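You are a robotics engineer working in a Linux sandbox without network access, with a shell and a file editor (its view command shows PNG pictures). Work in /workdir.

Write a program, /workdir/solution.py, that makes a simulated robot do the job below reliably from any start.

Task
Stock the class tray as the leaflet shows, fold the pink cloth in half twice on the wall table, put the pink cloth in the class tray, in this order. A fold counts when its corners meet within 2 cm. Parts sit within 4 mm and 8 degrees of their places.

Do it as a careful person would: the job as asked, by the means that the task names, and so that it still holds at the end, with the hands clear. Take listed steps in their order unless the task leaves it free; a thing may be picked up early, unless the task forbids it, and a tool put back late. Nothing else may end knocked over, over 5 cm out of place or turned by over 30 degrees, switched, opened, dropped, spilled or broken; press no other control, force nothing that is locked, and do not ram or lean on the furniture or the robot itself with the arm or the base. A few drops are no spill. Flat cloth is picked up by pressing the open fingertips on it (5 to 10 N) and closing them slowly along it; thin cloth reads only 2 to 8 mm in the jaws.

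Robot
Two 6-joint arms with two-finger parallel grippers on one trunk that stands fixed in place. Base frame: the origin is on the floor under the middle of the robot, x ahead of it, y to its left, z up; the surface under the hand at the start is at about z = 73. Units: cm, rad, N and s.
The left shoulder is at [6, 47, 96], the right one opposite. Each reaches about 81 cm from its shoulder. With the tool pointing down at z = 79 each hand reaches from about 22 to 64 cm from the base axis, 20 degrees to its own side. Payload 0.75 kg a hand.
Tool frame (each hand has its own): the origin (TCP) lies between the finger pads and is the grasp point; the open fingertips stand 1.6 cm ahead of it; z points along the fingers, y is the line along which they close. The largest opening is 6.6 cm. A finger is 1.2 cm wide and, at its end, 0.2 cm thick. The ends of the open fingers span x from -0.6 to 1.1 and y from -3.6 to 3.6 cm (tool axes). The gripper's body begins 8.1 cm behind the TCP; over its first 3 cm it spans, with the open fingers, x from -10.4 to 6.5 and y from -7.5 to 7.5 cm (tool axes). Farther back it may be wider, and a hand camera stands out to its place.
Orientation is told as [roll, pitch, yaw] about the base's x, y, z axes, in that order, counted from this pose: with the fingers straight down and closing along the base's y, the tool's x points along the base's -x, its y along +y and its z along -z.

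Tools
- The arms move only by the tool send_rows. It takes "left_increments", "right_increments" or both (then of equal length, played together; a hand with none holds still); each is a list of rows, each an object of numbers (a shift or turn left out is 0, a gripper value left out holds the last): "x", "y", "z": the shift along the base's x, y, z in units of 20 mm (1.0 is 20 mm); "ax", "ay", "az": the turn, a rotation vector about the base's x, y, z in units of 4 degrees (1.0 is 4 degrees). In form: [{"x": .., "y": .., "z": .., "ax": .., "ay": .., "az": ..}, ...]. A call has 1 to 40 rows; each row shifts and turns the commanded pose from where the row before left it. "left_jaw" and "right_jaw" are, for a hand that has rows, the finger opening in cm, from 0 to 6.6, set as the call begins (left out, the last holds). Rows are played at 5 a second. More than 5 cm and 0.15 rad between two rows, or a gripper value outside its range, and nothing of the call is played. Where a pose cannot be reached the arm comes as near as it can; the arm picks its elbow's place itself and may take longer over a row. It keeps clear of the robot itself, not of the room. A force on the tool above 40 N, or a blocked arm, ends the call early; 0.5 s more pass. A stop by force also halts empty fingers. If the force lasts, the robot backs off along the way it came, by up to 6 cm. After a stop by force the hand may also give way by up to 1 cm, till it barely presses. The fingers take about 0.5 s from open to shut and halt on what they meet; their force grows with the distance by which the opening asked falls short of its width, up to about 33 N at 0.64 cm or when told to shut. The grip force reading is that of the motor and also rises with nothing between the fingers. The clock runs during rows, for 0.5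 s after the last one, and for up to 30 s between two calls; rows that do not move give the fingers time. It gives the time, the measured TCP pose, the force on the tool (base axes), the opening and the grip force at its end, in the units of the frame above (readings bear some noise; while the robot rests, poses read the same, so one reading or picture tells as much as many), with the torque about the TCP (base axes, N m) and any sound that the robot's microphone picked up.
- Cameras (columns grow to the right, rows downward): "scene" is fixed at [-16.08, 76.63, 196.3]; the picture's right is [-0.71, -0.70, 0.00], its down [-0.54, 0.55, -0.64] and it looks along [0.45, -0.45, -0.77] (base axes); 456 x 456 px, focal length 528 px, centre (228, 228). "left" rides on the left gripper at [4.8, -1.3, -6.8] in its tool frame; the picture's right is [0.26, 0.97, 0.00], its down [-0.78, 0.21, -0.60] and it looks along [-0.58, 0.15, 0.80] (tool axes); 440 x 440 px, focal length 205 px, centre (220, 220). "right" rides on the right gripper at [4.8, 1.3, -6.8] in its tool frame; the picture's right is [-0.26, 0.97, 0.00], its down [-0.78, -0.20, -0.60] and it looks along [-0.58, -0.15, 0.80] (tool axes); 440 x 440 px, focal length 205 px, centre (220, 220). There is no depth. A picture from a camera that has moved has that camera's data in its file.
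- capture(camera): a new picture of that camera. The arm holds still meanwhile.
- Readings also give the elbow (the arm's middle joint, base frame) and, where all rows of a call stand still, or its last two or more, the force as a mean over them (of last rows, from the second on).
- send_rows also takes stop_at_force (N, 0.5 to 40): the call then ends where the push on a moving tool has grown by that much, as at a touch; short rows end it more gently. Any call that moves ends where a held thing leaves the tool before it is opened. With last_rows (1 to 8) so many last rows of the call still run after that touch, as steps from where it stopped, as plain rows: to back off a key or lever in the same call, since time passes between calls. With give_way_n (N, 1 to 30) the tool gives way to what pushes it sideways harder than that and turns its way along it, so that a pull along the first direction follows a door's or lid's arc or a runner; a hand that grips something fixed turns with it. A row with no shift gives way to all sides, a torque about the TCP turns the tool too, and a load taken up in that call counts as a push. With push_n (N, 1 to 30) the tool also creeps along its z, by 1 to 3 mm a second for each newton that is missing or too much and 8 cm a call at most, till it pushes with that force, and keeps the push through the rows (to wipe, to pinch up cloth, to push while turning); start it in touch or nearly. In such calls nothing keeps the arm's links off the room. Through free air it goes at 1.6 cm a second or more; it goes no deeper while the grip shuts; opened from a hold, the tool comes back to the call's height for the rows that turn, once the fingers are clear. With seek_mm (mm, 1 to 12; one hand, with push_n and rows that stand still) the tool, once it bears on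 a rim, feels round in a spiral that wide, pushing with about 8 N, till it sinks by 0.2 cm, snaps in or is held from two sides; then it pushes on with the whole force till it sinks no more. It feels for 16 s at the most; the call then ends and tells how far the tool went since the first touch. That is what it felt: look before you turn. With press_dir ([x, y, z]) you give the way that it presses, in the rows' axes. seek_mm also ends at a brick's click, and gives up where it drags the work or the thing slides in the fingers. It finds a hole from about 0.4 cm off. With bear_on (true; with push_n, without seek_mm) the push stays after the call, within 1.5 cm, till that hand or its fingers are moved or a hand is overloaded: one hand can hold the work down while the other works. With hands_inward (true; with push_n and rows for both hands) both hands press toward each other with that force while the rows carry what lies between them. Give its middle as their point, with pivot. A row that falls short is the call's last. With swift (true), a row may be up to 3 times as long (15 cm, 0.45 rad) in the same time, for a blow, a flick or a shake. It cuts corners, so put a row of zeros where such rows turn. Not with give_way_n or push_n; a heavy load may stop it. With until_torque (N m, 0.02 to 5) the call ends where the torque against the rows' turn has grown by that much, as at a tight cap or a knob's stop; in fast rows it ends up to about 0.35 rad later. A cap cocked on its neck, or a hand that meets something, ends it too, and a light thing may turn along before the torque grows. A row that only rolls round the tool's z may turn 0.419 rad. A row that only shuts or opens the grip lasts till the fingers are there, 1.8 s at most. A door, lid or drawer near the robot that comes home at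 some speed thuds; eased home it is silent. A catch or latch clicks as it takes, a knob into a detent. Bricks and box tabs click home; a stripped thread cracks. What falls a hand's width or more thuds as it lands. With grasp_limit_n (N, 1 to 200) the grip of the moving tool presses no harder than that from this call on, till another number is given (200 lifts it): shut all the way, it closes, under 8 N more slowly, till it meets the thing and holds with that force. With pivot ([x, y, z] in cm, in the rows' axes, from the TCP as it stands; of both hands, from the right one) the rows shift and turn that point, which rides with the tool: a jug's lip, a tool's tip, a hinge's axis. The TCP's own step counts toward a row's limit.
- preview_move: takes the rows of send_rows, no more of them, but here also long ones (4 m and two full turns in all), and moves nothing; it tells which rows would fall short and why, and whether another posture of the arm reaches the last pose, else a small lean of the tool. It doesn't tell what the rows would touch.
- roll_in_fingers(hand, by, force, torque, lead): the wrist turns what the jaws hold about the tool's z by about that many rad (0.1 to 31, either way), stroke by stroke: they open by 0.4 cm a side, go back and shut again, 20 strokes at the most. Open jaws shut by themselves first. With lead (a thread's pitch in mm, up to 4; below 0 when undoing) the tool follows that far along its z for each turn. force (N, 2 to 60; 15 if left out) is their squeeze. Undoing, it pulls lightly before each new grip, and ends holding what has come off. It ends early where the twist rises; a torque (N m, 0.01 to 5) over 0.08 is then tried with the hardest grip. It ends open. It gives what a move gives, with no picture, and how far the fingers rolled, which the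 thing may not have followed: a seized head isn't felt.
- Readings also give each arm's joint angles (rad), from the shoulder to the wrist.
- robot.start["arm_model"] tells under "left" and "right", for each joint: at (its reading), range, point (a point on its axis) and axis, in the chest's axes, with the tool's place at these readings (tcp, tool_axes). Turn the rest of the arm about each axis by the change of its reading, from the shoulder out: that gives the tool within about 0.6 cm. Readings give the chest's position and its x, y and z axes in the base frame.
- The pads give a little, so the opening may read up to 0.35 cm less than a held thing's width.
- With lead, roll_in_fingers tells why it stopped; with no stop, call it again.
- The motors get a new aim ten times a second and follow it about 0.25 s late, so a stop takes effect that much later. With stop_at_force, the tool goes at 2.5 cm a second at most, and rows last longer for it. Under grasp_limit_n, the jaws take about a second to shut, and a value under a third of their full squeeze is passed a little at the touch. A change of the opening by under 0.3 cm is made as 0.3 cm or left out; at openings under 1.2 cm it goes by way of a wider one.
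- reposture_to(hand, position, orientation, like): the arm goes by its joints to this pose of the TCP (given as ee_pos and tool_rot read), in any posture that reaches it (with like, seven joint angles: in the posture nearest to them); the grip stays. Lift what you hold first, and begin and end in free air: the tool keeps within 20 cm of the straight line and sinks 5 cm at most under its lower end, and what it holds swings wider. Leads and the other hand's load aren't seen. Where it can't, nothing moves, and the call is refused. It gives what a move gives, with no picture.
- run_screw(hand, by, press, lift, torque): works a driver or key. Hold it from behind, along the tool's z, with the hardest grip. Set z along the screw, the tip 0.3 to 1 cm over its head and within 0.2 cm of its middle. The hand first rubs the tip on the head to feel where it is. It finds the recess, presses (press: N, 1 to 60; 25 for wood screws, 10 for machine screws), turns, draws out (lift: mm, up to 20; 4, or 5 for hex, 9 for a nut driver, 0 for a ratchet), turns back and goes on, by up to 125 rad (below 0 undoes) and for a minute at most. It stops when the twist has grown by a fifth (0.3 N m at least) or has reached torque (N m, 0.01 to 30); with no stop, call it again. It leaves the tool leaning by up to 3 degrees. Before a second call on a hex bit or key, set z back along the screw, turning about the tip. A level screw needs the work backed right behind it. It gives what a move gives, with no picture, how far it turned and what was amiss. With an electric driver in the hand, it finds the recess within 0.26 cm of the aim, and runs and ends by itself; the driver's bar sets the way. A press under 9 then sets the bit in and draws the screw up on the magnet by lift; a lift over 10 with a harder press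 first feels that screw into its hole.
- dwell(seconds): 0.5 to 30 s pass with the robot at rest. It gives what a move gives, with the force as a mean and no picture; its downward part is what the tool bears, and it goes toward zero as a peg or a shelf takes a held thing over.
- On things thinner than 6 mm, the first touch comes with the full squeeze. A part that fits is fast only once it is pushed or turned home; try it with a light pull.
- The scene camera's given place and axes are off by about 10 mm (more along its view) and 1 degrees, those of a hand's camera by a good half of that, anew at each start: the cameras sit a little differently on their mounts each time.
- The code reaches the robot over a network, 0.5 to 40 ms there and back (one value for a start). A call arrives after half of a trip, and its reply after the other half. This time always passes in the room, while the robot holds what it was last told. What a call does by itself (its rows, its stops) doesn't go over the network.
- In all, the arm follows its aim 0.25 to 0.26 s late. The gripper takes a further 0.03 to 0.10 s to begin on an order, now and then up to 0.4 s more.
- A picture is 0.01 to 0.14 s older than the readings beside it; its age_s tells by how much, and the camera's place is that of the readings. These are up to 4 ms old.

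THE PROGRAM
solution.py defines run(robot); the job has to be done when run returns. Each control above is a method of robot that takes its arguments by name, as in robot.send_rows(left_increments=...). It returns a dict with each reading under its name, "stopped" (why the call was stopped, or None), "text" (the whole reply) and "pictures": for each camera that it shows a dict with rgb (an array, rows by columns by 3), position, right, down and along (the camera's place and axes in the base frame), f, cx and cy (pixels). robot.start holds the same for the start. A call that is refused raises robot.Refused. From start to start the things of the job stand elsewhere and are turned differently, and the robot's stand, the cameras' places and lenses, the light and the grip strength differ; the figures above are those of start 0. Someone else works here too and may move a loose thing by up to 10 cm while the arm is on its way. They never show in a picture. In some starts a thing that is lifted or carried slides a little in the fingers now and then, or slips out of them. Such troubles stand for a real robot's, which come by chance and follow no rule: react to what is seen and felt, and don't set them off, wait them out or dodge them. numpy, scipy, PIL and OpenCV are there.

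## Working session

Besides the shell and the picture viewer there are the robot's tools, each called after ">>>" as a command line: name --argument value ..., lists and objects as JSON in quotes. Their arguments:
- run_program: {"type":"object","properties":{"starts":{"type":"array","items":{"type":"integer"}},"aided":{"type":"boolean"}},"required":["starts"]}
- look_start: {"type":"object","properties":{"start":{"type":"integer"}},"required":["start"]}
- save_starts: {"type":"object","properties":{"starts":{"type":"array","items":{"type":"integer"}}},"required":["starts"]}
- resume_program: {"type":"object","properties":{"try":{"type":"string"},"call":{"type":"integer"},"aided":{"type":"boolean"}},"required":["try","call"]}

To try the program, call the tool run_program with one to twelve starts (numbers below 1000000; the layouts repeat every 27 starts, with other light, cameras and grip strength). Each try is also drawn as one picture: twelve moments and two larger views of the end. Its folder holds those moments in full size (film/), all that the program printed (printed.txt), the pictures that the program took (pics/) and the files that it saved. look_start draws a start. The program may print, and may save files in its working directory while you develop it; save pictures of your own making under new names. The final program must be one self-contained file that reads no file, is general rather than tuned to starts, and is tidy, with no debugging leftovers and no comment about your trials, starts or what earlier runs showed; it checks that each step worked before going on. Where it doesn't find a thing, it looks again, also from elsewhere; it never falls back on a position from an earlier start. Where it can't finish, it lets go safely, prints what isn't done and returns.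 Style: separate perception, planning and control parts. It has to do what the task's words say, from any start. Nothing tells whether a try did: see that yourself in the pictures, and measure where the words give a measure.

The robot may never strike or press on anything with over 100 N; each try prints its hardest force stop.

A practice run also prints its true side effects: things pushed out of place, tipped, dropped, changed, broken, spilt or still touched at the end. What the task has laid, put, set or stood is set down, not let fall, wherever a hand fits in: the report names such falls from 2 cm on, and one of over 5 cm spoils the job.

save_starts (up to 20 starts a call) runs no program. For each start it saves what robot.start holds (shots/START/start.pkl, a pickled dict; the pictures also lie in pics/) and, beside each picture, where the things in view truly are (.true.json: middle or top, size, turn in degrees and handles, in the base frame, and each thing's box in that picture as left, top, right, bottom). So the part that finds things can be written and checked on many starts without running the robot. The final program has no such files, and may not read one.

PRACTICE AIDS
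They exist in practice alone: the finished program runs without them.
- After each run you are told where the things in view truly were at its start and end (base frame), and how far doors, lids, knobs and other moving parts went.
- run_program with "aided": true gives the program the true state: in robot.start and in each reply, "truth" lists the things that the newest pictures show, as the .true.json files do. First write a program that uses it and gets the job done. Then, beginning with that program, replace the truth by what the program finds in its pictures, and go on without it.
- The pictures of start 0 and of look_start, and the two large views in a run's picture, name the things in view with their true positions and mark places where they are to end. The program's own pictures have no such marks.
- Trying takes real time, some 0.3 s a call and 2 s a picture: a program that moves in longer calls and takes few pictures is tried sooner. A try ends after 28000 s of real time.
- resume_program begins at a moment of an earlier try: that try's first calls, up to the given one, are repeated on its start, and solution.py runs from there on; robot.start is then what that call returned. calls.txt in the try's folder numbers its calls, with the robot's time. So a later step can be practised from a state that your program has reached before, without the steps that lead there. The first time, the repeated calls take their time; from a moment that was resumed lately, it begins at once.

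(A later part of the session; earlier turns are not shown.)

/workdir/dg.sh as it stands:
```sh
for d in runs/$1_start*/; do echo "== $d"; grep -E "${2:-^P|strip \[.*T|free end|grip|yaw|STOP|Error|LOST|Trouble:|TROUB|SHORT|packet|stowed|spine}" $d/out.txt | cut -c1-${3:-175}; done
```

>>> run_program --starts '[272,277,281,292,293,320,275,280,295,276]' --aided true

```text
start 272: the program ran to its end; ended at 386 s after 253 calls; force stops 0; side effects: none; picture: runs/069_start272/film.png
truly, at the start (base frame, cm): class tray middle [57.0, -24.6, 76.4], turned -87.0 degrees; ribbon spool middle [52.1, 56.9, 73.9], turned 166.0 degrees; ribbon spool middle [74.0, 44.2, 73.9], turned -91.0 degrees; ribbon spool middle [38.1, 32.3, 73.9], turned -172.0 degrees; ribbon spool middle [50.8, 49.8, 74.5], turned 129.0 degrees; ribbon spool middle [72.7, 52.5, 73.9], turned -101.0 degrees; stamen tube middle [74.0, 36.9, 76.4], turned 88.0 degrees; stamen tube middle [34.1, 54.3, 76.4], turned -94.0 degrees; stamen tube middle [52.4, 30.9, 76.4], turned -92.0 degrees; stamen tube middle [66.8, 39.8, 77.0], turned 174.0 degrees; tint pot middle [63.2, 31.4, 75.1], turned 22.0 degrees; tint pot middle [40.2, 46.0, 75.7], turned -87.0 degrees; pink cloth middle [48.8, 8.4, 73.1], its own corners [[35.8, 25.7, 73.1], [33.9, -7.5, 73.1], [61.6, -8.4, 73.1], [63.6, 23.6, 73.1]], 100% lying open; wall table top [56.0, 10.0, 73.0], turned -90.0 degrees; class tray top [51.2, -24.9, 73.5], turned -87.0 degrees; parts board middle [52.2, 44.5, 74.1], turned -90.0 degrees
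truly, at the end (base frame, cm): class tray middle [57.0, -24.6, 76.4], turned -87.0 degrees; ribbon spool middle [52.1, 56.9, 73.9], turned 166.0 degrees; ribbon spool middle [74.0, 44.2, 73.9], turned -91.0 degrees; ribbon spool middle [38.1, 32.3, 73.9], turned -172.0 degrees; ribbon spool middle [50.8, 49.8, 74.5], turned 129.0 degrees; ribbon spool middle [72.7, 52.5, 73.9], turned -101.0 degrees; stamen tube middle [74.0, 36.9, 76.4], turned 88.0 degrees; stamen tube middle [34.1, 54.3, 76.4], turned -94.0 degrees; stamen tube middle [66.8, 39.8, 77.0], turned 174.0 degrees; tint pot middle [63.2, 31.4, 75.1], turned 22.0 degrees; tint pot middle [40.2, 46.0, 75.7], turned -87.0 degrees; pink cloth middle [50.7, -25.5, 73.9], its own corners [[56.2, -16.6, 73.7], [55.3, -16.2, 73.7], [57.4, -18.2, 73.6], [57.5, -17.6, 73.6]], 27% lying open; wall table top [56.0, 10.0, 73.0], turned -90.0 degrees; class tray top [51.2, -24.9, 73.5], turned -87.0 degrees; parts board middle [52.2, 44.5, 74.1], turned -90.0 degrees; leaflet middle [73.5, 11.5, 87.7], turned -90.0 degrees

start 277: the program ran to its end; ended at 261 s after 174 calls; force stops 0; side effects: none; picture: runs/069_start277/film.png
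truly, at the start (base frame, cm): class tray middle [54.5, -26.6, 76.4], turned -91.0 degrees; ribbon spool middle [42.5, 40.8, 74.5], turned -165.0 degrees; ribbon spool middle [68.8, 44.6, 73.9], turned -164.0 degrees; ribbon spool middle [32.8, 49.5, 74.5], turned 48.0 degrees; ribbon spool middle [31.1, 57.0, 73.9], turned -33.0 degrees; ribbon spool middle [52.8, 47.0, 74.5], turned -5.0 degrees; stamen tube middle [53.0, 30.0, 76.4], turned -48.0 degrees; stamen tube middle [38.2, 56.5, 76.4], turned -63.0 degrees; stamen tube middle [51.9, 41.3, 77.0], turned -133.0 degrees; stamen tube middle [69.1, 54.2, 76.4], turned -60.0 degrees; tint pot middle [43.8, 56.1, 75.1], turned -10.0 degrees; tint pot middle [46.5, 31.4, 74.3], turned 5.0 degrees; pink cloth middle [42.4, 10.4, 73.1], its own corners [[28.1, 26.6, 73.1], [28.8, -6.6, 73.1], [56.5, -5.4, 73.1], [56.0, 26.7, 73.1]], 98% lying open; wall table top [51.0, 10.0, 73.0], turned -90.0 degrees; class tray top [48.8, -26.5, 73.5], turned -91.0 degrees; parts board middle [47.2, 44.5, 74.1], turned -90.0 degrees
truly, at the end (base frame, cm): class tray middle [54.5, -26.6, 76.4], turned -91.0 degrees; ribbon spool middle [42.5, 40.8, 74.5], turned -165.0 degrees; ribbon spool middle [68.8, 44.6, 73.9], turned -164.0 degrees; ribbon spool middle [32.8, 49.5, 74.5], turned 48.0 degrees; ribbon spool middle [31.1, 57.0, 73.9], turned -33.0 degrees; ribbon spool middle [52.8, 47.0, 74.5], turned -5.0 degrees; stamen tube middle [53.0, 30.0, 76.4], turned -48.0 degrees; stamen tube middle [38.2, 56.5, 76.4], turned -63.0 degrees; stamen tube middle [51.9, 41.3, 77.0], turned -133.0 degrees; stamen tube middle [69.1, 54.2, 76.4], turned -60.0 degrees; tint pot middle [43.8, 56.1, 75.1], turned -10.0 degrees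; tint pot middle [46.5, 31.4, 74.3], turned 5.0 degrees; pink cloth middle [48.6, -27.6, 73.8], its own corners [[55.6, -19.2, 73.9], [54.2, -19.2, 73.8], [54.1, -19.8, 73.6], [55.5, -20.1, 74.3]], 27% lying open; wall table top [51.0, 10.0, 73.0], turned -90.0 degrees; class tray top [48.8, -26.6, 73.5], turned -91.0 degrees; parts board middle [47.2, 44.5, 74.1], turned -90.0 degrees

start 281: the program ran to its end; ended at 270 s after 180 calls; force stops 0; side effects: none; picture: runs/069_start281/film.png
truly, at the start (base frame, cm): class tray middle [49.5, -26.5, 76.4], turned -91.0 degrees; ribbon spool middle [32.8, 58.9, 73.9], turned -67.0 degrees; ribbon spool middle [41.3, 57.9, 73.9], turned 71.0 degrees; ribbon spool middle [29.8, 48.5, 74.2], turned 97.0 degrees; ribbon spool middle [67.4, 44.4, 73.9], turned 115.0 degrees; ribbon spool middle [36.9, 45.5, 74.5], turned -173.0 degrees; stamen tube middle [56.1, 43.2, 77.0], turned -44.0 degrees; stamen tube middle [46.2, 46.2, 77.0], turned 144.0 degrees; stamen tube middle [61.6, 50.9, 77.0], turned -179.0 degrees; stamen tube middle [47.2, 30.2, 76.4], turned 177.0 degrees; tint pot middle [32.6, 31.5, 74.3], turned -171.0 degrees; tint pot middle [56.9, 56.0, 75.1], turned -115.0 degrees; pink cloth middle [44.3, 8.7, 73.1], its own corners [[29.0, 24.0, 73.1], [31.8, -9.1, 73.1], [59.3, -6.2, 73.1], [56.8, 25.8, 73.1]], 99% lying open; wall table top [51.0, 10.0, 73.0], turned -90.0 degrees; class tray top [43.7, -26.4, 73.5], turned -91.0 degrees; parts board middle [47.2, 44.5, 74.1], turned -90.0 degrees
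truly, at the end (base frame, cm): class tray middle [49.5, -26.5, 76.4], turned -91.0 degrees; ribbon spool middle [32.8, 58.9, 73.9], turned -67.0 degrees; ribbon spool middle [41.3, 57.9, 73.9], turned 71.0 degrees; ribbon spool middle [29.8, 48.5, 74.2], turned 97.0 degrees; ribbon spool middle [67.4, 44.4, 73.9], turned 115.0 degrees; ribbon spool middle [36.9, 45.5, 74.5], turned -173.0 degrees; stamen tube middle [56.1, 43.2, 77.0], turned -44.0 degrees; stamen tube middle [46.2, 46.2, 77.0], turned 144.0 degrees; stamen tube middle [61.6, 50.9, 77.0], turned -179.0 degrees; stamen tube middle [46.0, 32.9, 74.2], turned 172.0 degrees; tint pot middle [32.6, 31.5, 74.3], turned -171.0 degrees; tint pot middle [56.9, 56.0, 75.1], turned -115.0 degrees; pink cloth middle [42.6, -27.2, 73.8], its own corners [[49.1, -18.6, 73.6], [47.7, -18.7, 73.7], [48.5, -19.3, 73.6], [49.3, -19.2, 73.6]], 26% lying open; wall table top [51.0, 10.0, 73.0], turned -90.0 degrees; class tray top [43.7, -26.4, 73.5], turned -91.0 degrees; parts board middle [47.2, 44.5, 74.1], turned -90.0 degrees

start 292: the program ran to its end; ended at 349 s after 227 calls; force stops 0; side effects: none; picture: runs/069_start292/film.png
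truly, at the start (base frame, cm): class tray middle [54.3, -24.3, 76.4], turned -95.0 degrees; ribbon spool middle [35.4, 58.7, 73.9], turned -33.0 degrees; ribbon spool middle [53.8, 50.0, 74.5], turned 6.0 degrees; ribbon spool middle [53.1, 34.0, 74.3], turned 131.0 degrees; ribbon spool middle [56.6, 57.0, 73.9], turned -15.0 degrees; ribbon spool middle [70.0, 44.6, 73.9], turned 56.0 degrees; stamen tube middle [42.6, 41.8, 77.0], turned -9.0 degrees; stamen tube middle [40.9, 37.4, 77.0], turned -140.0 degrees; stamen tube middle [44.9, 57.4, 73.8], turned 178.0 degrees; stamen tube middle [28.8, 45.8, 76.4], turned 126.0 degrees; tint pot middle [70.8, 54.0, 75.1], turned -32.0 degrees; tint pot middle [43.4, 31.2, 75.1], turned -124.0 degrees; pink cloth middle [45.2, 8.9, 73.1], its own corners [[31.4, 25.5, 73.1], [31.2, -7.7, 73.1], [58.9, -7.3, 73.1], [59.2, 24.8, 73.1]], 100% lying open; wall table top [51.1, 10.0, 73.0], turned -90.0 degrees; class tray top [48.5, -23.8, 73.5], turned -95.0 degrees; parts board middle [47.2, 44.5, 74.1], turned -90.0 degrees
truly, at the end (base frame, cm): class tray middle [54.3, -24.3, 76.4], turned -95.0 degrees; ribbon spool middle [35.4, 58.7, 73.9], turned -33.0 degrees; ribbon spool middle [53.8, 50.0, 74.5], turned 6.0 degrees; ribbon spool middle [53.1, 34.0, 74.3], turned 131.0 degrees; ribbon spool middle [56.6, 57.0, 73.9], turned -15.0 degrees; ribbon spool middle [70.0, 44.6, 73.9], turned 56.0 degrees; stamen tube middle [42.6, 41.8, 77.0], turned -9.0 degrees; stamen tube middle [40.9, 37.4, 77.0], turned -140.0 degrees; stamen tube middle [44.9, 57.4, 73.8], turned 178.0 degrees; stamen tube middle [28.8, 45.8, 76.4], turned 126.0 degrees; tint pot middle [70.8, 54.0, 75.1], turned -32.0 degrees; tint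 pot middle [43.4, 31.2, 75.1], turned -124.0 degrees; pink cloth middle [48.0, -22.2, 74.0], its own corners [[53.5, -13.3, 73.8], [52.9, -13.3, 73.7], [53.1, -14.0, 73.6], [54.3, -14.7, 73.8]], 27% lying open; wall table top [51.1, 10.0, 73.0], turned -90.0 degrees; class tray top [48.5, -23.8, 73.5], turned -95.0 degrees; parts board middle [47.2, 44.5, 74.1], turned -90.0 degrees

start 293: the program ran to its end; ended at 338 s after 225 calls; force stops 1, the hardest at 40 N; side effects: none; picture: runs/069_start293/film.png
truly, at the start (base frame, cm): class tray middle [55.7, -20.7, 76.4], turned -91.0 degrees; ribbon spool middle [69.5, 57.5, 74.3], turned 158.0 degrees; ribbon spool middle [49.0, 54.2, 74.5], turned 179.0 degrees; ribbon spool middle [42.8, 47.9, 74.5], turned 98.0 degrees; ribbon spool middle [74.3, 46.3, 73.9], turned -63.0 degrees; ribbon spool middle [35.3, 39.9, 74.2], turned -149.0 degrees; stamen tube middle [62.2, 34.5, 76.4], turned 38.0 degrees; stamen tube middle [55.9, 35.6, 76.4], turned -157.0 degrees; stamen tube middle [50.5, 36.3, 76.4], turned -178.0 degrees; stamen tube middle [57.7, 48.9, 77.0], turned 56.0 degrees; tint pot middle [38.9, 63.0, 75.1], turned -73.0 degrees; tint pot middle [43.8, 35.3, 75.1], turned -28.0 degrees; pink cloth middle [51.1, 11.5, 73.1], its own corners [[37.4, 28.2, 73.1], [36.9, -5.0, 73.1], [64.6, -4.8, 73.1], [65.2, 27.3, 73.1]], 100% lying open; wall table top [56.1, 15.0, 73.0], turned -90.0 degrees; class tray top [49.9, -20.6, 73.5], turned -91.0 degrees; parts board middle [52.9, 49.6, 74.1], turned -91.0 degrees
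truly, at the end (base frame, cm): class tray middle [55.7, -20.7, 76.4], turned -91.0 degrees; ribbon spool middle [69.5, 57.5, 74.3], turned 158.0 degrees; ribbon spool middle [49.0, 54.2, 74.5], turned 179.0 degrees; ribbon spool middle [42.8, 47.9, 74.5], turned 98.0 degrees; ribbon spool middle [74.3, 46.3, 73.9], turned -63.0 degrees; ribbon spool middle [35.3, 39.9, 74.2], turned -149.0 degrees; stamen tube middle [62.2, 34.5, 76.4], turned 38.0 degrees; stamen tube middle [55.9, 35.6, 76.4], turned -157.0 degrees; stamen tube middle [50.5, 36.3, 76.4], turned -178.0 degrees; stamen tube middle [57.7, 48.9, 77.0], turned 56.0 degrees; tint pot middle [38.9, 63.0, 75.1], turned -73.0 degrees; tint pot middle [43.8, 35.3, 75.1], turned -28.0 degrees; pink cloth middle [48.1, -21.2, 73.9], its own corners [[53.4, -12.3, 73.8], [53.2, -12.2, 73.7], [52.2, -12.8, 73.6], [52.3, -14.1, 74.7]], 25% lying open; wall table top [56.1, 15.0, 73.0], turned -90.0 degrees; class tray top [49.9, -20.6, 73.5], turned -91.0 degrees; parts board middle [52.9, 49.6, 74.1], turned -91.0 degrees

start 320: the program ran to its end; ended at 300 s after 203 calls; force stops 0; side effects: none; picture: runs/069_start320/film.png
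truly, at the start (base frame, cm): class tray middle [55.7, -20.7, 76.4], turned -91.0 degrees; ribbon spool middle [69.5, 57.5, 74.3], turned 159.0 degrees; ribbon spool middle [49.0, 54.2, 74.5], turned 179.0 degrees; ribbon spool middle [42.8, 47.9, 74.5], turned 98.0 degrees; ribbon spool middle [74.3, 46.4, 73.9], turned -63.0 degrees; ribbon spool middle [35.3, 39.9, 74.2], turned -149.0 degrees; stamen tube middle [62.2, 34.5, 76.4], turned 38.0 degrees; stamen tube middle [55.9, 35.7, 76.4], turned -157.0 degrees; stamen tube middle [50.5, 36.3, 76.4], turned -178.0 degrees; stamen tube middle [57.6, 48.9, 77.0], turned 56.0 degrees; tint pot middle [38.9, 63.0, 75.1], turned -72.0 degrees; tint pot middle [43.8, 35.3, 75.1], turned -28.0 degrees; pink cloth middle [51.1, 11.5, 73.1], its own corners [[37.4, 28.2, 73.1], [36.9, -5.0, 73.1], [64.6, -4.8, 73.1], [65.2, 27.3, 73.1]], 100% lying open; class tray top [49.9, -20.5, 73.5], turned -91.0 degrees; parts board middle [52.9, 49.6, 74.1], turned -91.0 degrees; leaflet middle [72.6, 17.0, 87.7], turned -92.0 degrees
truly, at the end (base frame, cm): class tray middle [55.7, -20.8, 76.4], turned -91.0 degrees; ribbon spool middle [69.5, 57.5, 74.3], turned 159.0 degrees; ribbon spool middle [49.0, 54.2, 74.5], turned 179.0 degrees; ribbon spool middle [42.8, 47.9, 74.5], turned 98.0 degrees; ribbon spool middle [74.3, 46.4, 73.9], turned -63.0 degrees; ribbon spool middle [35.3, 39.9, 74.2], turned -149.0 degrees; stamen tube middle [62.2, 34.5, 76.4], turned 38.0 degrees; stamen tube middle [55.9, 35.7, 76.4], turned -157.0 degrees; stamen tube middle [50.5, 36.3, 76.4], turned -178.0 degrees; stamen tube middle [57.6, 48.9, 77.0], turned 56.0 degrees; tint pot middle [38.9, 63.0, 75.1], turned -72.0 degrees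; tint pot middle [43.8, 35.3, 75.1], turned -28.0 degrees; pink cloth middle [49.5, -20.9, 73.7], its own corners [[55.9, -12.5, 73.7], [55.6, -12.5, 73.6], [55.8, -13.2, 73.6], [55.9, -12.8, 73.8]], 26% lying open; wall table top [56.0, 15.0, 73.0], turned -90.0 degrees; class tray top [49.9, -20.7, 73.5], turned -91.0 degrees; parts board middle [52.9, 49.6, 74.1], turned -91.0 degrees

start 275: the program ran to its end; ended at 288 s after 191 calls; force stops 0; side effects: none; picture: runs/069_start275/film.png
truly, at the start (base frame, cm): class tray middle [58.0, -25.3, 76.4], turned -87.0 degrees; ribbon spool middle [48.1, 50.5, 74.5], turned 157.0 degrees; ribbon spool middle [74.6, 40.5, 73.9], turned -40.0 degrees; ribbon spool middle [45.7, 31.8, 73.9], turned 47.0 degrees; ribbon spool middle [59.6, 52.3, 74.5], turned -175.0 degrees; ribbon spool middle [69.0, 53.4, 74.3], turned 155.0 degrees; stamen tube middle [54.5, 30.7, 76.4], turned 79.0 degrees; stamen tube middle [53.0, 41.4, 77.0], turned -12.0 degrees; stamen tube middle [42.0, 58.5, 73.8], turned 0.0 degrees; stamen tube middle [54.5, 48.4, 77.0], turned 117.0 degrees; tint pot middle [57.1, 42.2, 75.7], turned -116.0 degrees; tint pot middle [47.6, 57.7, 75.1], turned 47.0 degrees; pink cloth middle [46.7, 11.4, 73.1], its own corners [[32.8, 27.9, 73.1], [32.8, -5.3, 73.1], [60.4, -4.7, 73.1], [60.6, 27.4, 73.1]], 98% lying open; wall table top [56.0, 10.0, 73.0], turned -90.0 degrees; class tray top [52.3, -25.5, 73.5], turned -87.0 degrees; parts board middle [52.2, 44.5, 74.1], turned -90.0 degrees
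truly, at the end (base frame, cm): class tray middle [58.0, -25.3, 76.4], turned -87.0 degrees; ribbon spool middle [48.1, 50.5, 74.5], turned 157.0 degrees; ribbon spool middle [74.6, 40.5, 73.9], turned -40.0 degrees; ribbon spool middle [45.7, 31.8, 73.9], turned 47.0 degrees; ribbon spool middle [59.6, 52.3, 74.5], turned -175.0 degrees; ribbon spool middle [69.0, 53.4, 74.3], turned 155.0 degrees; stamen tube middle [53.0, 41.4, 77.0], turned -12.0 degrees; stamen tube middle [42.0, 58.5, 73.8], turned 0.0 degrees; stamen tube middle [54.5, 48.4, 77.0], turned 117.0 degrees; tint pot middle [57.1, 42.2, 75.7], turned -116.0 degrees; tint pot middle [47.6, 57.7, 75.1], turned 47.0 degrees; pink cloth middle [50.7, -23.3, 74.5], its own corners [[47.4, -10.5, 73.1], [48.8, -13.3, 75.3], [58.2, -19.2, 73.6], [56.8, -17.7, 73.6]], 30% lying open; wall table top [56.0, 10.0, 73.0], turned -90.0 degrees; class tray top [52.3, -25.5, 73.5], turned -87.0 degrees; parts board middle [52.2, 44.5, 74.1], turned -90.0 degrees; leaflet middle [73.5, 11.5, 87.7], turned -90.0 degrees

start 280: the program ran to its end; ended at 298 s after 197 calls; force stops 0; side effects: none; picture: runs/069_start280/film.png
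truly, at the start (base frame, cm): class tray middle [57.0, -39.4, 76.4], turned -90.0 degrees; ribbon spool middle [35.7, 25.1, 74.3], turned 1.0 degrees; ribbon spool middle [47.2, 17.1, 73.9], turned -57.0 degrees; ribbon spool middle [34.9, 35.7, 74.2], turned -27.0 degrees; ribbon spool middle [56.9, 21.9, 74.5], turned 44.0 degrees; ribbon spool middle [59.4, 30.6, 74.5], turned 50.0 degrees; stamen tube middle [71.1, 26.8, 73.8], turned 89.0 degrees; stamen tube middle [64.2, 14.1, 76.4], turned -87.0 degrees; stamen tube middle [37.3, 41.8, 76.4], turned 129.0 degrees; stamen tube middle [75.1, 33.4, 76.4], turned -65.0 degrees; tint pot middle [41.9, 33.0, 75.7], turned -7.0 degrees; tint pot middle [50.6, 31.7, 75.7], turned -15.0 degrees; pink cloth middle [50.6, -5.6, 73.1], its own corners [[38.4, 12.2, 73.1], [35.0, -20.8, 73.1], [62.6, -23.0, 73.1], [66.1, 8.9, 73.1]], 99% lying open; wall table top [56.0, -5.0, 73.0], turned -90.0 degrees; class tray top [51.3, -39.4, 73.5], turned -90.0 degrees; parts board middle [52.2, 29.5, 74.1], turned -90.0 degrees
truly, at the end (base frame, cm): class tray middle [57.0, -39.4, 76.4], turned -90.0 degrees; ribbon spool middle [35.7, 25.1, 74.3], turned 1.0 degrees; ribbon spool middle [47.2, 17.5, 73.9], turned -57.0 degrees; ribbon spool middle [34.9, 35.7, 74.2], turned -27.0 degrees; ribbon spool middle [56.9, 21.9, 74.5], turned 44.0 degrees; ribbon spool middle [59.4, 30.6, 74.5], turned 50.0 degrees; stamen tube middle [71.1, 26.8, 73.8], turned 89.0 degrees; stamen tube middle [64.2, 14.1, 76.4], turned -87.0 degrees; stamen tube middle [37.3, 41.8, 76.4], turned 129.0 degrees; stamen tube middle [75.1, 33.4, 76.4], turned -65.0 degrees; tint pot middle [41.9, 33.0, 75.7], turned -7.0 degrees; tint pot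 middle [50.6, 31.7, 75.7], turned -15.0 degrees; pink cloth middle [50.2, -39.8, 73.7], its own corners [[55.2, -30.7, 73.8], [56.0, -31.1, 73.8], [56.3, -31.6, 73.6], [55.2, -31.1, 73.9]], 26% lying open; wall table top [56.0, -5.0, 73.0], turned -90.0 degrees; class tray top [51.3, -39.4, 73.5], turned -90.0 degrees; parts board middle [52.2, 29.5, 74.1], turned -90.0 degrees

start 295: the program ran to its end; ended at 177 s after 130 calls; force stops 0; side effects: class cloth is still touched; picture: runs/069_start295/film.png
truly, at the start (base frame, cm): class tray middle [55.2, -39.7, 76.4], turned 82.0 degrees; ribbon spool middle [52.3, 19.5, 74.4], turned 72.0 degrees; ribbon spool middle [34.2, 30.0, 74.5], turned -138.0 degrees; ribbon spool middle [69.3, 24.6, 73.9], turned -137.0 degrees; ribbon spool middle [54.1, 29.6, 74.5], turned -49.0 degrees; ribbon spool middle [36.1, 37.9, 74.5], turned 73.0 degrees; stamen tube middle [43.1, 31.1, 77.0], turned 43.0 degrees; stamen tube middle [64.7, 42.3, 76.4], turned 96.0 degrees; stamen tube middle [71.6, 30.6, 76.4], turned -115.0 degrees; stamen tube middle [52.7, 38.8, 77.0], turned 120.0 degrees; tint pot middle [69.7, 37.6, 75.1], turned 103.0 degrees; tint pot middle [46.1, 36.6, 75.7], turned -96.0 degrees; pink cloth middle [45.7, -3.5, 73.1], its own corners [[31.8, 13.0, 73.1], [31.7, -20.2, 73.1], [59.4, -19.6, 73.1], [59.6, 12.5, 73.1]], 98% lying open; wall table top [51.0, -5.0, 73.0], turned -90.0 degrees; class tray top [60.9, -40.5, 73.5], turned 82.0 degrees; leaflet middle [67.0, -2.7, 87.7], turned -92.0 degrees
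truly, at the end (base frame, cm): class tray middle [55.2, -39.7, 76.4], turned 82.0 degrees; ribbon spool middle [52.3, 19.5, 74.4], turned 72.0 degrees; ribbon spool middle [34.2, 30.0, 74.5], turned -138.0 degrees; ribbon spool middle [69.3, 24.6, 73.9], turned -137.0 degrees; ribbon spool middle [54.1, 29.6, 74.5], turned -49.0 degrees; ribbon spool middle [36.1, 37.9, 74.5], turned 73.0 degrees; stamen tube middle [43.1, 31.1, 77.0], turned 43.0 degrees; stamen tube middle [64.7, 42.3, 76.4], turned 96.0 degrees; stamen tube middle [71.6, 30.6, 76.4], turned -115.0 degrees; stamen tube middle [52.7, 38.8, 77.0], turned 120.0 degrees; tint pot middle [69.7, 37.6, 75.1], turned 103.0 degrees; tint pot middle [46.1, 36.6, 75.7], turned -96.0 degrees; pink cloth middle [41.2, 9.7, 73.2], its own corners [[58.4, 15.8, 74.0], [24.6, 16.1, 72.3], [24.8, 15.6, 71.4], [55.1, 12.5, 73.1]], 50% lying open; wall table top [51.0, -5.0, 73.0], turned -90.0 degrees; class tray top [60.9, -40.5, 73.5], turned 82.0 degrees; parts board middle [47.2, 29.5, 74.1], turned -90.0 degrees

start 276: the program ran to its end; ended at 301 s after 195 calls; force stops 0; side effects: none; picture: runs/069_start276/film.png
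truly, at the start (base frame, cm): class tray middle [54.1, -35.1, 76.4], turned 96.0 degrees; ribbon spool middle [31.1, 22.8, 74.2], turned 25.0 degrees; ribbon spool middle [40.9, 46.0, 74.2], turned -35.0 degrees; ribbon spool middle [30.4, 37.5, 74.3], turned -5.0 degrees; ribbon spool middle [69.5, 35.1, 73.9], turned -56.0 degrees; ribbon spool middle [54.4, 47.5, 73.9], turned -151.0 degrees; stamen tube middle [44.8, 29.5, 77.0], turned 24.0 degrees; stamen tube middle [66.1, 31.8, 73.8], turned 87.0 degrees; stamen tube middle [53.5, 26.3, 77.0], turned -6.0 degrees; stamen tube middle [44.4, 35.8, 77.0], turned -97.0 degrees; tint pot middle [32.3, 30.1, 75.7], turned -103.0 degrees; tint pot middle [68.1, 42.4, 75.1], turned -100.0 degrees; pink cloth middle [45.7, 1.5, 73.1], its own corners [[31.8, 18.0, 73.1], [31.7, -15.2, 73.1], [59.4, -14.6, 73.1], [59.6, 17.5, 73.1]], 98% lying open; wall table top [51.0, 0.0, 73.0], turned -90.0 degrees; class tray top [59.8, -34.5, 73.5], turned 96.0 degrees; parts board middle [47.2, 34.5, 74.1], turned -90.0 degrees
truly, at the end (base frame, cm): class tray middle [54.1, -35.2, 76.4], turned 96.0 degrees; ribbon spool middle [31.1, 22.8, 74.2], turned 25.0 degrees; ribbon spool middle [40.9, 46.0, 74.2], turned -35.0 degrees; ribbon spool middle [30.4, 37.5, 74.3], turned -5.0 degrees; ribbon spool middle [69.5, 35.1, 73.9], turned -56.0 degrees; ribbon spool middle [54.4, 47.5, 73.9], turned -151.0 degrees; stamen tube middle [44.8, 29.5, 77.0], turned 24.0 degrees; stamen tube middle [66.1, 31.8, 73.8], turned 87.0 degrees; stamen tube middle [55.7, 28.7, 75.2], turned -31.0 degrees; stamen tube middle [44.4, 35.8, 77.0], turned -97.0 degrees; tint pot middle [32.3, 30.1, 75.7], turned -103.0 degrees; tint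 pot middle [68.1, 42.4, 75.1], turned -100.0 degrees; pink cloth middle [58.6, -34.9, 74.1], its own corners [[62.2, -25.4, 73.8], [62.4, -25.5, 73.7], [62.0, -26.1, 73.6], [62.4, -25.9, 74.1]], 25% lying open; wall table top [51.0, 0.0, 73.0], turned -90.0 degrees; class tray top [59.9, -34.5, 73.5], turned 96.0 degrees; parts board middle [47.2, 34.5, 74.1], turned -90.0 degrees
```

```bash
cd /workdir; sh dg.sh 069 "^P.*(closed|done|shut)|free end|corner \[|aim|missing|STOP|Error|LOST|Trouble:|TROUB|SHORT|stowed|clear" 190 | sed 's/ 73\.[0-9]//g; s/ T .*spread/ S/' | grep -v "LOST"
```

```text
== runs/069_start272/
  108 aim [  nan   nan   nan   nan  0.03  0.23 -0.09 -0.04] S 43.3
  111 aim [-0.03  0.08 -0.11  0.04 -0.27 -0.07  0.01  0.08] S 43.3
TROUBLE pinch
  161 aim [  nan   nan   nan   nan -0.62  0.52  0.05 -0.27] S 42.8
  163 aim [-0.06 -0.12 -0.45 -0.11 -0.38 -0.78 -0.4  -0.3 ] S 42.8
  missing 0.33
  missing 0.13
P 206 shut 30.6 -2.5 0.2 | -2.4 -1.8 1.7 | -1.9 -0.8 2.2 | 30.6 -2.3 0.1 spread 33.0 0.21 tip [-0.51 -2.58  0.76]
  209 free end [52.78 16.09 53.17  2.57 53.19 16.13] S 13.9
  211 corner [53.3  15.84  0.55 -0.27] S 3.5
P 213 closed 1.3 -0.7 -0.0 | -0.2 -2.1 1.9 | -0.4 -1.4 3.0 | 1.0 -0.5 -0.0 spread 3.5 0.21 tip [-1.67 -3.3   1.17]
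P 222 done 1.3 0.2 -0.0 | 0.2 -1.0 0.2 | 0.4 0.3 0.1 | 0.9 0.4 -0.0 spread 1.6 1.51 tip [-1.55  0.95 10.18]
  clear 19.50 2.17 [ 1.25  1.03  1.15 -1.22  0.73  0.22]
stowed [-13.08  -9.25   1.14  -9.7    1.25   8.76 -12.89   7.6 ] 56.2 -16.6 | 55.3 -16.2 | 57.4 -18.2 | 57.5 -17.6 spread 2.9
== runs/069_start275/
  108 aim [  nan   nan   nan   nan  0.15  0.07 -0.01  0.  ] S 43.4
  110 aim [-0.16 -0.05 -0.11  0.   -0.42 -0.17 -0.1  -0.1 ] S 43.4
  missing -0.60
P 147 shut 30.3 -0.6 0.2 | -3.3 -2.2 2.0 | -2.0 -0.7 2.7 | 31.0 -0.3 0.2 spread 34.4 0.20 tip [-0.44 -2.67  1.02]
  150 free end [  nan   nan 53.68  3.51   nan   nan] S 14.1
  152 corner [53.07 17.4   0.07  0.28] S 3.1
P 153 closed -0.6 0.1 0.1 | 0.3 -1.9 2.1 | -0.8 -0.8 2.8 | 0.0 0.4 -0.0 spread 3.1 0.17 tip [-2.04 -3.16  1.22]
P 162 done -0.5 0.0 0.1 | 0.8 -1.8 -0.0 | -0.4 0.2 0.2 | 0.2 0.2 -0.0 spread 2.3 1.46 tip [-1.9   0.97 10.79]
  clear 19.50 1.81 [ 1.27  1.04  1.14 -1.21  0.74  0.22]
stowed [-10.04 -10.23   2.17  -7.83  -1.54  16.44 -15.58  13.26] 47.4 -10.5 | 48.8 -13.3 75.3 | 58.2 -19.2 | 56.8 -17.7 spread 13.9
<run_path>.Trouble: the cloth does not lie wholly in the tray's big compartment
== runs/069_start276/
  88 aim [  nan   nan   nan   nan  0.12  0.    0.11 -0.09] S 43.0
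  91 aim [-0.02  0.19  0.07  0.06 -0.16 -0.02 -0.04  0.43] S 43.0
  missing -0.75
P 127 shut 31.5 -0.2 0.1 | -2.0 -1.1 3.4 | -2.0 -1.4 2.3 | 30.9 -0.3 0.1 spread 33.7 0.18 tip [-0.39 -2.96  1.27]
  130 free end [53.48 17.05 52.58  2.81   nan   nan] S 14.3
  132 corner [53.57 16.95  0.15 -0.06] S 2.9
P 133 closed 0.7 0.1 -0.0 | -0.3 -0.1 2.7 | 0.5 -1.0 2.7 | 0.1 -0.0 -0.0 spread 2.9 0.18 tip [-2.44 -3.    1.22]
P 142 done 1.1 -0.3 0.1 | 0.8 0.8 -0.0 | 1.2 -0.3 0.3 | 0.4 -0.3 -0.0 spread 1.2 1.48 tip [-2.03  1.4  10.85]
  clear 14.50 1.47 [ 1.3   1.16  0.88 -1.09  0.88  0.13]
  SHORT right [ 2.71 -1.52  0.25] [ 0.82  0.83  0.76 -0.03  1.31 -0.03]
  clear 17.00 1.65 [ 1.3   1.15  0.89 -1.08  0.85  0.09]
stowed [  0.84   9.98 -12.43   7.99  -9.65  -8.92   4.12  -6.8 ] 62.2 -25.4 | 62.4 -25.5 | 62.0 -26.1 | 62.4 -25.9 74.1 spread 0.8
== runs/069_start277/
  88 aim [  nan   nan   nan   nan -0.12 -0.1   0.11  0.21] S 43.0
  90 aim [0.08 0.58 0.18 0.3  0.73 0.47 0.37 0.73] S 43.0
  missing -0.55
P 127 shut 30.9 -0.3 0.1 | -2.5 -0.4 2.4 | -3.1 -2.1 -0.3 | 21.7 -9.3 0.1 spread 34.0 0.16 tip [-0.31 -2.68  0.85]
  130 free end [52.89 16.48 53.35  3.05 52.94 16.53] S 14.6
  132 corner [53.41 16.59  0.47  0.11] S 13.0
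P 134 closed 0.5 0.7 -0.0 | -1.2 -0.3 2.7 | 0.6 -2.9 1.7 | -7.4 -9.6 -0.1 spread 13.0 0.16 tip [-1.63 -3.07  1.21]
P 143 done 0.5 0.9 -0.0 | 0.0 0.4 0.1 | 0.6 -1.2 0.1 | -7.3 -9.6 -0.0 spread 13.1 1.48 tip [-1.72  1.17 10.53]
  clear 17.00 1.91 [ 1.27  1.03  1.15 -1.21  0.77  0.25]
stowed [-12.85  -9.71   1.61  -9.84   1.82   7.87 -14.08   6.87] 55.6 -19.2 | 54.2 -19.2 | 54.1 -19.8 | 55.5 -20.1 74.3 spread 1.7
== runs/069_start280/
  108 aim [  nan   nan   nan   nan  0.11 -0.04 -0.17 -0.1 ] S 43.4
  111 aim [-0.    0.06 -0.16  0.29  0.05  0.03  0.69  0.29] S 43.4
  missing 0.23
P 151 shut 31.2 0.1 0.1 | -1.6 -0.2 3.5 | -1.5 -0.3 2.8 | 30.9 -0.3 0.1 spread 33.0 0.19 tip [-0.3  -2.78  0.99]
  154 free end [53.97 14.78 52.89  0.55 54.2  14.78] S 14.6
  156 corner [54.15 14.57  0.15 -0.16] S 4.1
P 157 closed 0.3 -0.2 0.1 | -1.8 -0.3 3.5 | -1.3 -0.7 3.5 | 0.0 -0.6 -0.0 spread 4.0 0.19 tip [-2.4  -2.97  1.28]
P 166 done 0.4 -0.2 -0.0 | -0.7 0.9 -0.0 | 0.1 0.2 0.2 | 0.0 -0.6 -0.0 spread 1.7 1.49 tip [-2.19  1.29 10.61]
  clear 19.50 1.91 [ 1.26  1.03  1.16 -1.23  0.73  0.23]
stowed [-12.59 -10.33   1.21  -8.21  -0.64   8.9  -15.39   6.71] 55.2 -30.7 | 56.0 -31.1 | 56.3 -31.6 | 55.2 -31.1 spread 1.4
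== runs/069_start281/
  88 aim [ nan  nan  nan  nan 0.14 0.25 0.27 0.19] S 42.8
  91 aim [-0.12 -0.   -0.11  0.04 -0.5  -0.12 -0.36 -0.09] S 42.8
  missing -0.29
P 133 shut 31.2 -0.0 0.1 | -2.2 -2.0 1.9 | -1.6 -0.9 2.5 | 31.3 -0.9 0.1 spread 33.6 0.18 tip [-0.32 -2.83  1.05]
  136 free end [52.21 16.77 52.71  2.14   nan   nan] S 13.7
  138 corner [52.39 17.04  0.11  0.28] S 3.4
P 140 closed 0.8 0.0 -0.0 | 0.2 -1.8 1.7 | -0.0 -1.1 2.9 | 1.0 -0.9 -0.0 spread 3.2 0.18 tip [-1.87 -2.94  1.14]
P 149 done 0.8 0.0 -0.0 | 0.7 -1.3 0.2 | 0.4 -0.5 0.2 | 1.0 -0.9 -0.0 spread 1.3 1.48 tip [-1.82  1.18 10.44]
  clear 17.00 1.41 [ 1.29  1.04  1.13 -1.19  0.79  0.24]
stowed [-13.34  -9.55   1.11  -9.16   0.34   8.   -14.06   7.65] 49.1 -18.6 | 47.7 -18.7 | 48.5 -19.3 | 49.3 -19.2 spread 1.7
== runs/069_start292/
  88 aim [  nan   nan   nan   nan  0.34  0.07  0.11 -0.03] S 43.3
  91 aim [ 0.07  0.09 -0.09  0.12 -0.37 -0.01  0.01 -0.28] S 43.3
  missing 0.80
  missing 0.43
  missing 0.05
P 140 shut 31.3 -2.6 0.1 | -2.1 -0.8 3.1 | -2.0 -0.8 2.3 | 30.6 -2.7 0.1 spread 33.6 0.20 tip [-0.36 -2.69  0.9 ]
  143 free end [53.33 15.16 52.    1.29 53.51 15.19] S 14.3
  145 corner [53.8  14.96  0.6  -0.01] S 3.7
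P 147 closed 1.6 -0.8 -0.0 | -0.2 -0.8 2.9 | 0.4 -1.6 3.4 | 0.8 -0.8 -0.0 spread 3.7 0.20 tip [-2.12 -3.13  1.28]
P 156 done 1.6 -0.8 -0.0 | 1.5 -0.1 0.1 | 1.8 -0.6 0.8 | 0.9 -0.8 -0.0 spread 1.2 1.48 tip [-1.53  1.44 10.85]
  clear 12.00 1.81 [ 1.3   1.17  0.86 -1.06  0.93  0.11]
  clear 14.50 2.69 [ 1.26  1.16  0.88 -1.07  0.86  0.08]
  clear 17.00 3.39 [ 1.24  1.14  0.92 -1.1   0.8   0.07]
stowed [-12.62  -7.73   1.59  -6.04  -0.42  11.77 -15.38   8.21] 53.5 -13.3 | 52.9 -13.3 | 53.1 -14.0 | 54.3 -14.7 spread 2.0
<run_path>.Trouble: the cloth does not lie wholly in the tray's big compartment
== runs/069_start293/
  108 aim [  nan   nan   nan   nan  0.04 -1.01  0.04  0.02] S 43.3
  111 aim [-0.51  0.08  0.26 -0.03  0.41  0.79  0.44  0.92] S 43.3
  missing 1.34
  missing 0.36
  missing 0.04
P 158 shut 30.5 -2.1 0.1 | -1.8 0.4 3.8 | -2.1 -1.6 2.0 | 28.7 -3.3 0.1 spread 32.7 0.21 tip [-0.53 -2.98  1.2 ]
  161 free end [53.61 15.85 52.65  2.31   nan   nan] S 14.4
  163 corner [53.93 16.36  0.4   0.54] S 4.5
P 165 closed 0.2 0.9 -0.0 | -2.2 0.7 3.6 | -1.1 -1.3 2.4 | -1.5 -0.4 -0.0 spread 4.3 0.21 tip [-2.19 -2.53  1.11]
P 174 done 0.7 0.3 -0.0 | -0.4 2.1 -0.0 | 0.4 -0.1 1.3 | -1.2 -1.0 -0.1 spread 3.2 1.50 tip [-1.83  1.88 10.5 ]
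  clear 12.00 1.85 [ 1.29  1.16  0.88 -1.07  0.92  0.12]
STOP 183 stopped in row 6 (right hand): the force on the tool passed its limit at 40 N (the readings are from after the stop); the commanded pose is now the measured one
  clear 12.00 2.20 [ 1.28  1.17  0.87 -1.07  0.91  0.11]
stowed [-13.69 -10.06   0.63  -8.85  -1.42   8.46 -15.53   7.35] 53.4 -12.3 | 53.2 -12.2 | 52.2 -12.8 | 52.3 -14.1 74.7 spread 2.3
== runs/069_start295/
  88 aim [  nan   nan   nan   nan  0.12 -0.04 -0.1  -0.06] S 43.3
  91 aim [ 0.04  0.16 -0.18  0.15 -0.15 -0.09  0.36  0.16] S 43.3
  missing -0.14
P 130 shut 31.6 0.1 1.0 | -2.2 0.4 -0.7 | -2.0 -0.1 -1.6 | 28.3 -3.2 0.1 spread 33.8 0.00 tip [-1.99  1.63  3.42]
<run_path>.Trouble: the left hand could not take the cloth's corners
== runs/069_start320/
  108 aim [  nan   nan   nan   nan -0.18  0.02 -0.12 -0.09] S 43.4
  110 aim [-0.17  0.13 -0.07  0.02  0.1  -0.04  0.16  0.29] S 43.4
  missing 0.63
  missing -0.10
P 157 shut 31.1 -1.1 0.1 | -2.1 -0.2 3.3 | -2.2 -0.4 2.5 | 30.5 -0.9 0.1 spread 33.4 0.20 tip [-0.6  -2.68  0.94]
  160 free end [52.69 16.91 53.53  3.34   nan   nan] S 14.4
  162 corner [52.87 17.11  0.17  0.19] S 3.7
P 163 closed 0.2 0.5 -0.0 | -1.6 -0.4 3.1 | -0.7 -1.1 3.2 | -0.5 0.6 -0.0 spread 3.7 0.20 tip [-2.   -3.23  1.18]
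P 172 done 0.5 0.1 -0.0 | -0.2 0.5 -0.0 | 0.3 -0.2 0.2 | -0.1 0.2 -0.0 spread 0.9 1.48 tip [-1.64  0.89 10.45]
  clear 17.00 1.60 [ 1.29  1.05  1.11 -1.18  0.79  0.23]
stowed [-12.92  -9.29   1.32  -8.84   0.4    8.3  -14.06   7.68] 55.9 -12.5 | 55.6 -12.5 | 55.8 -13.2 | 55.9 -12.8 spread 0.7
```

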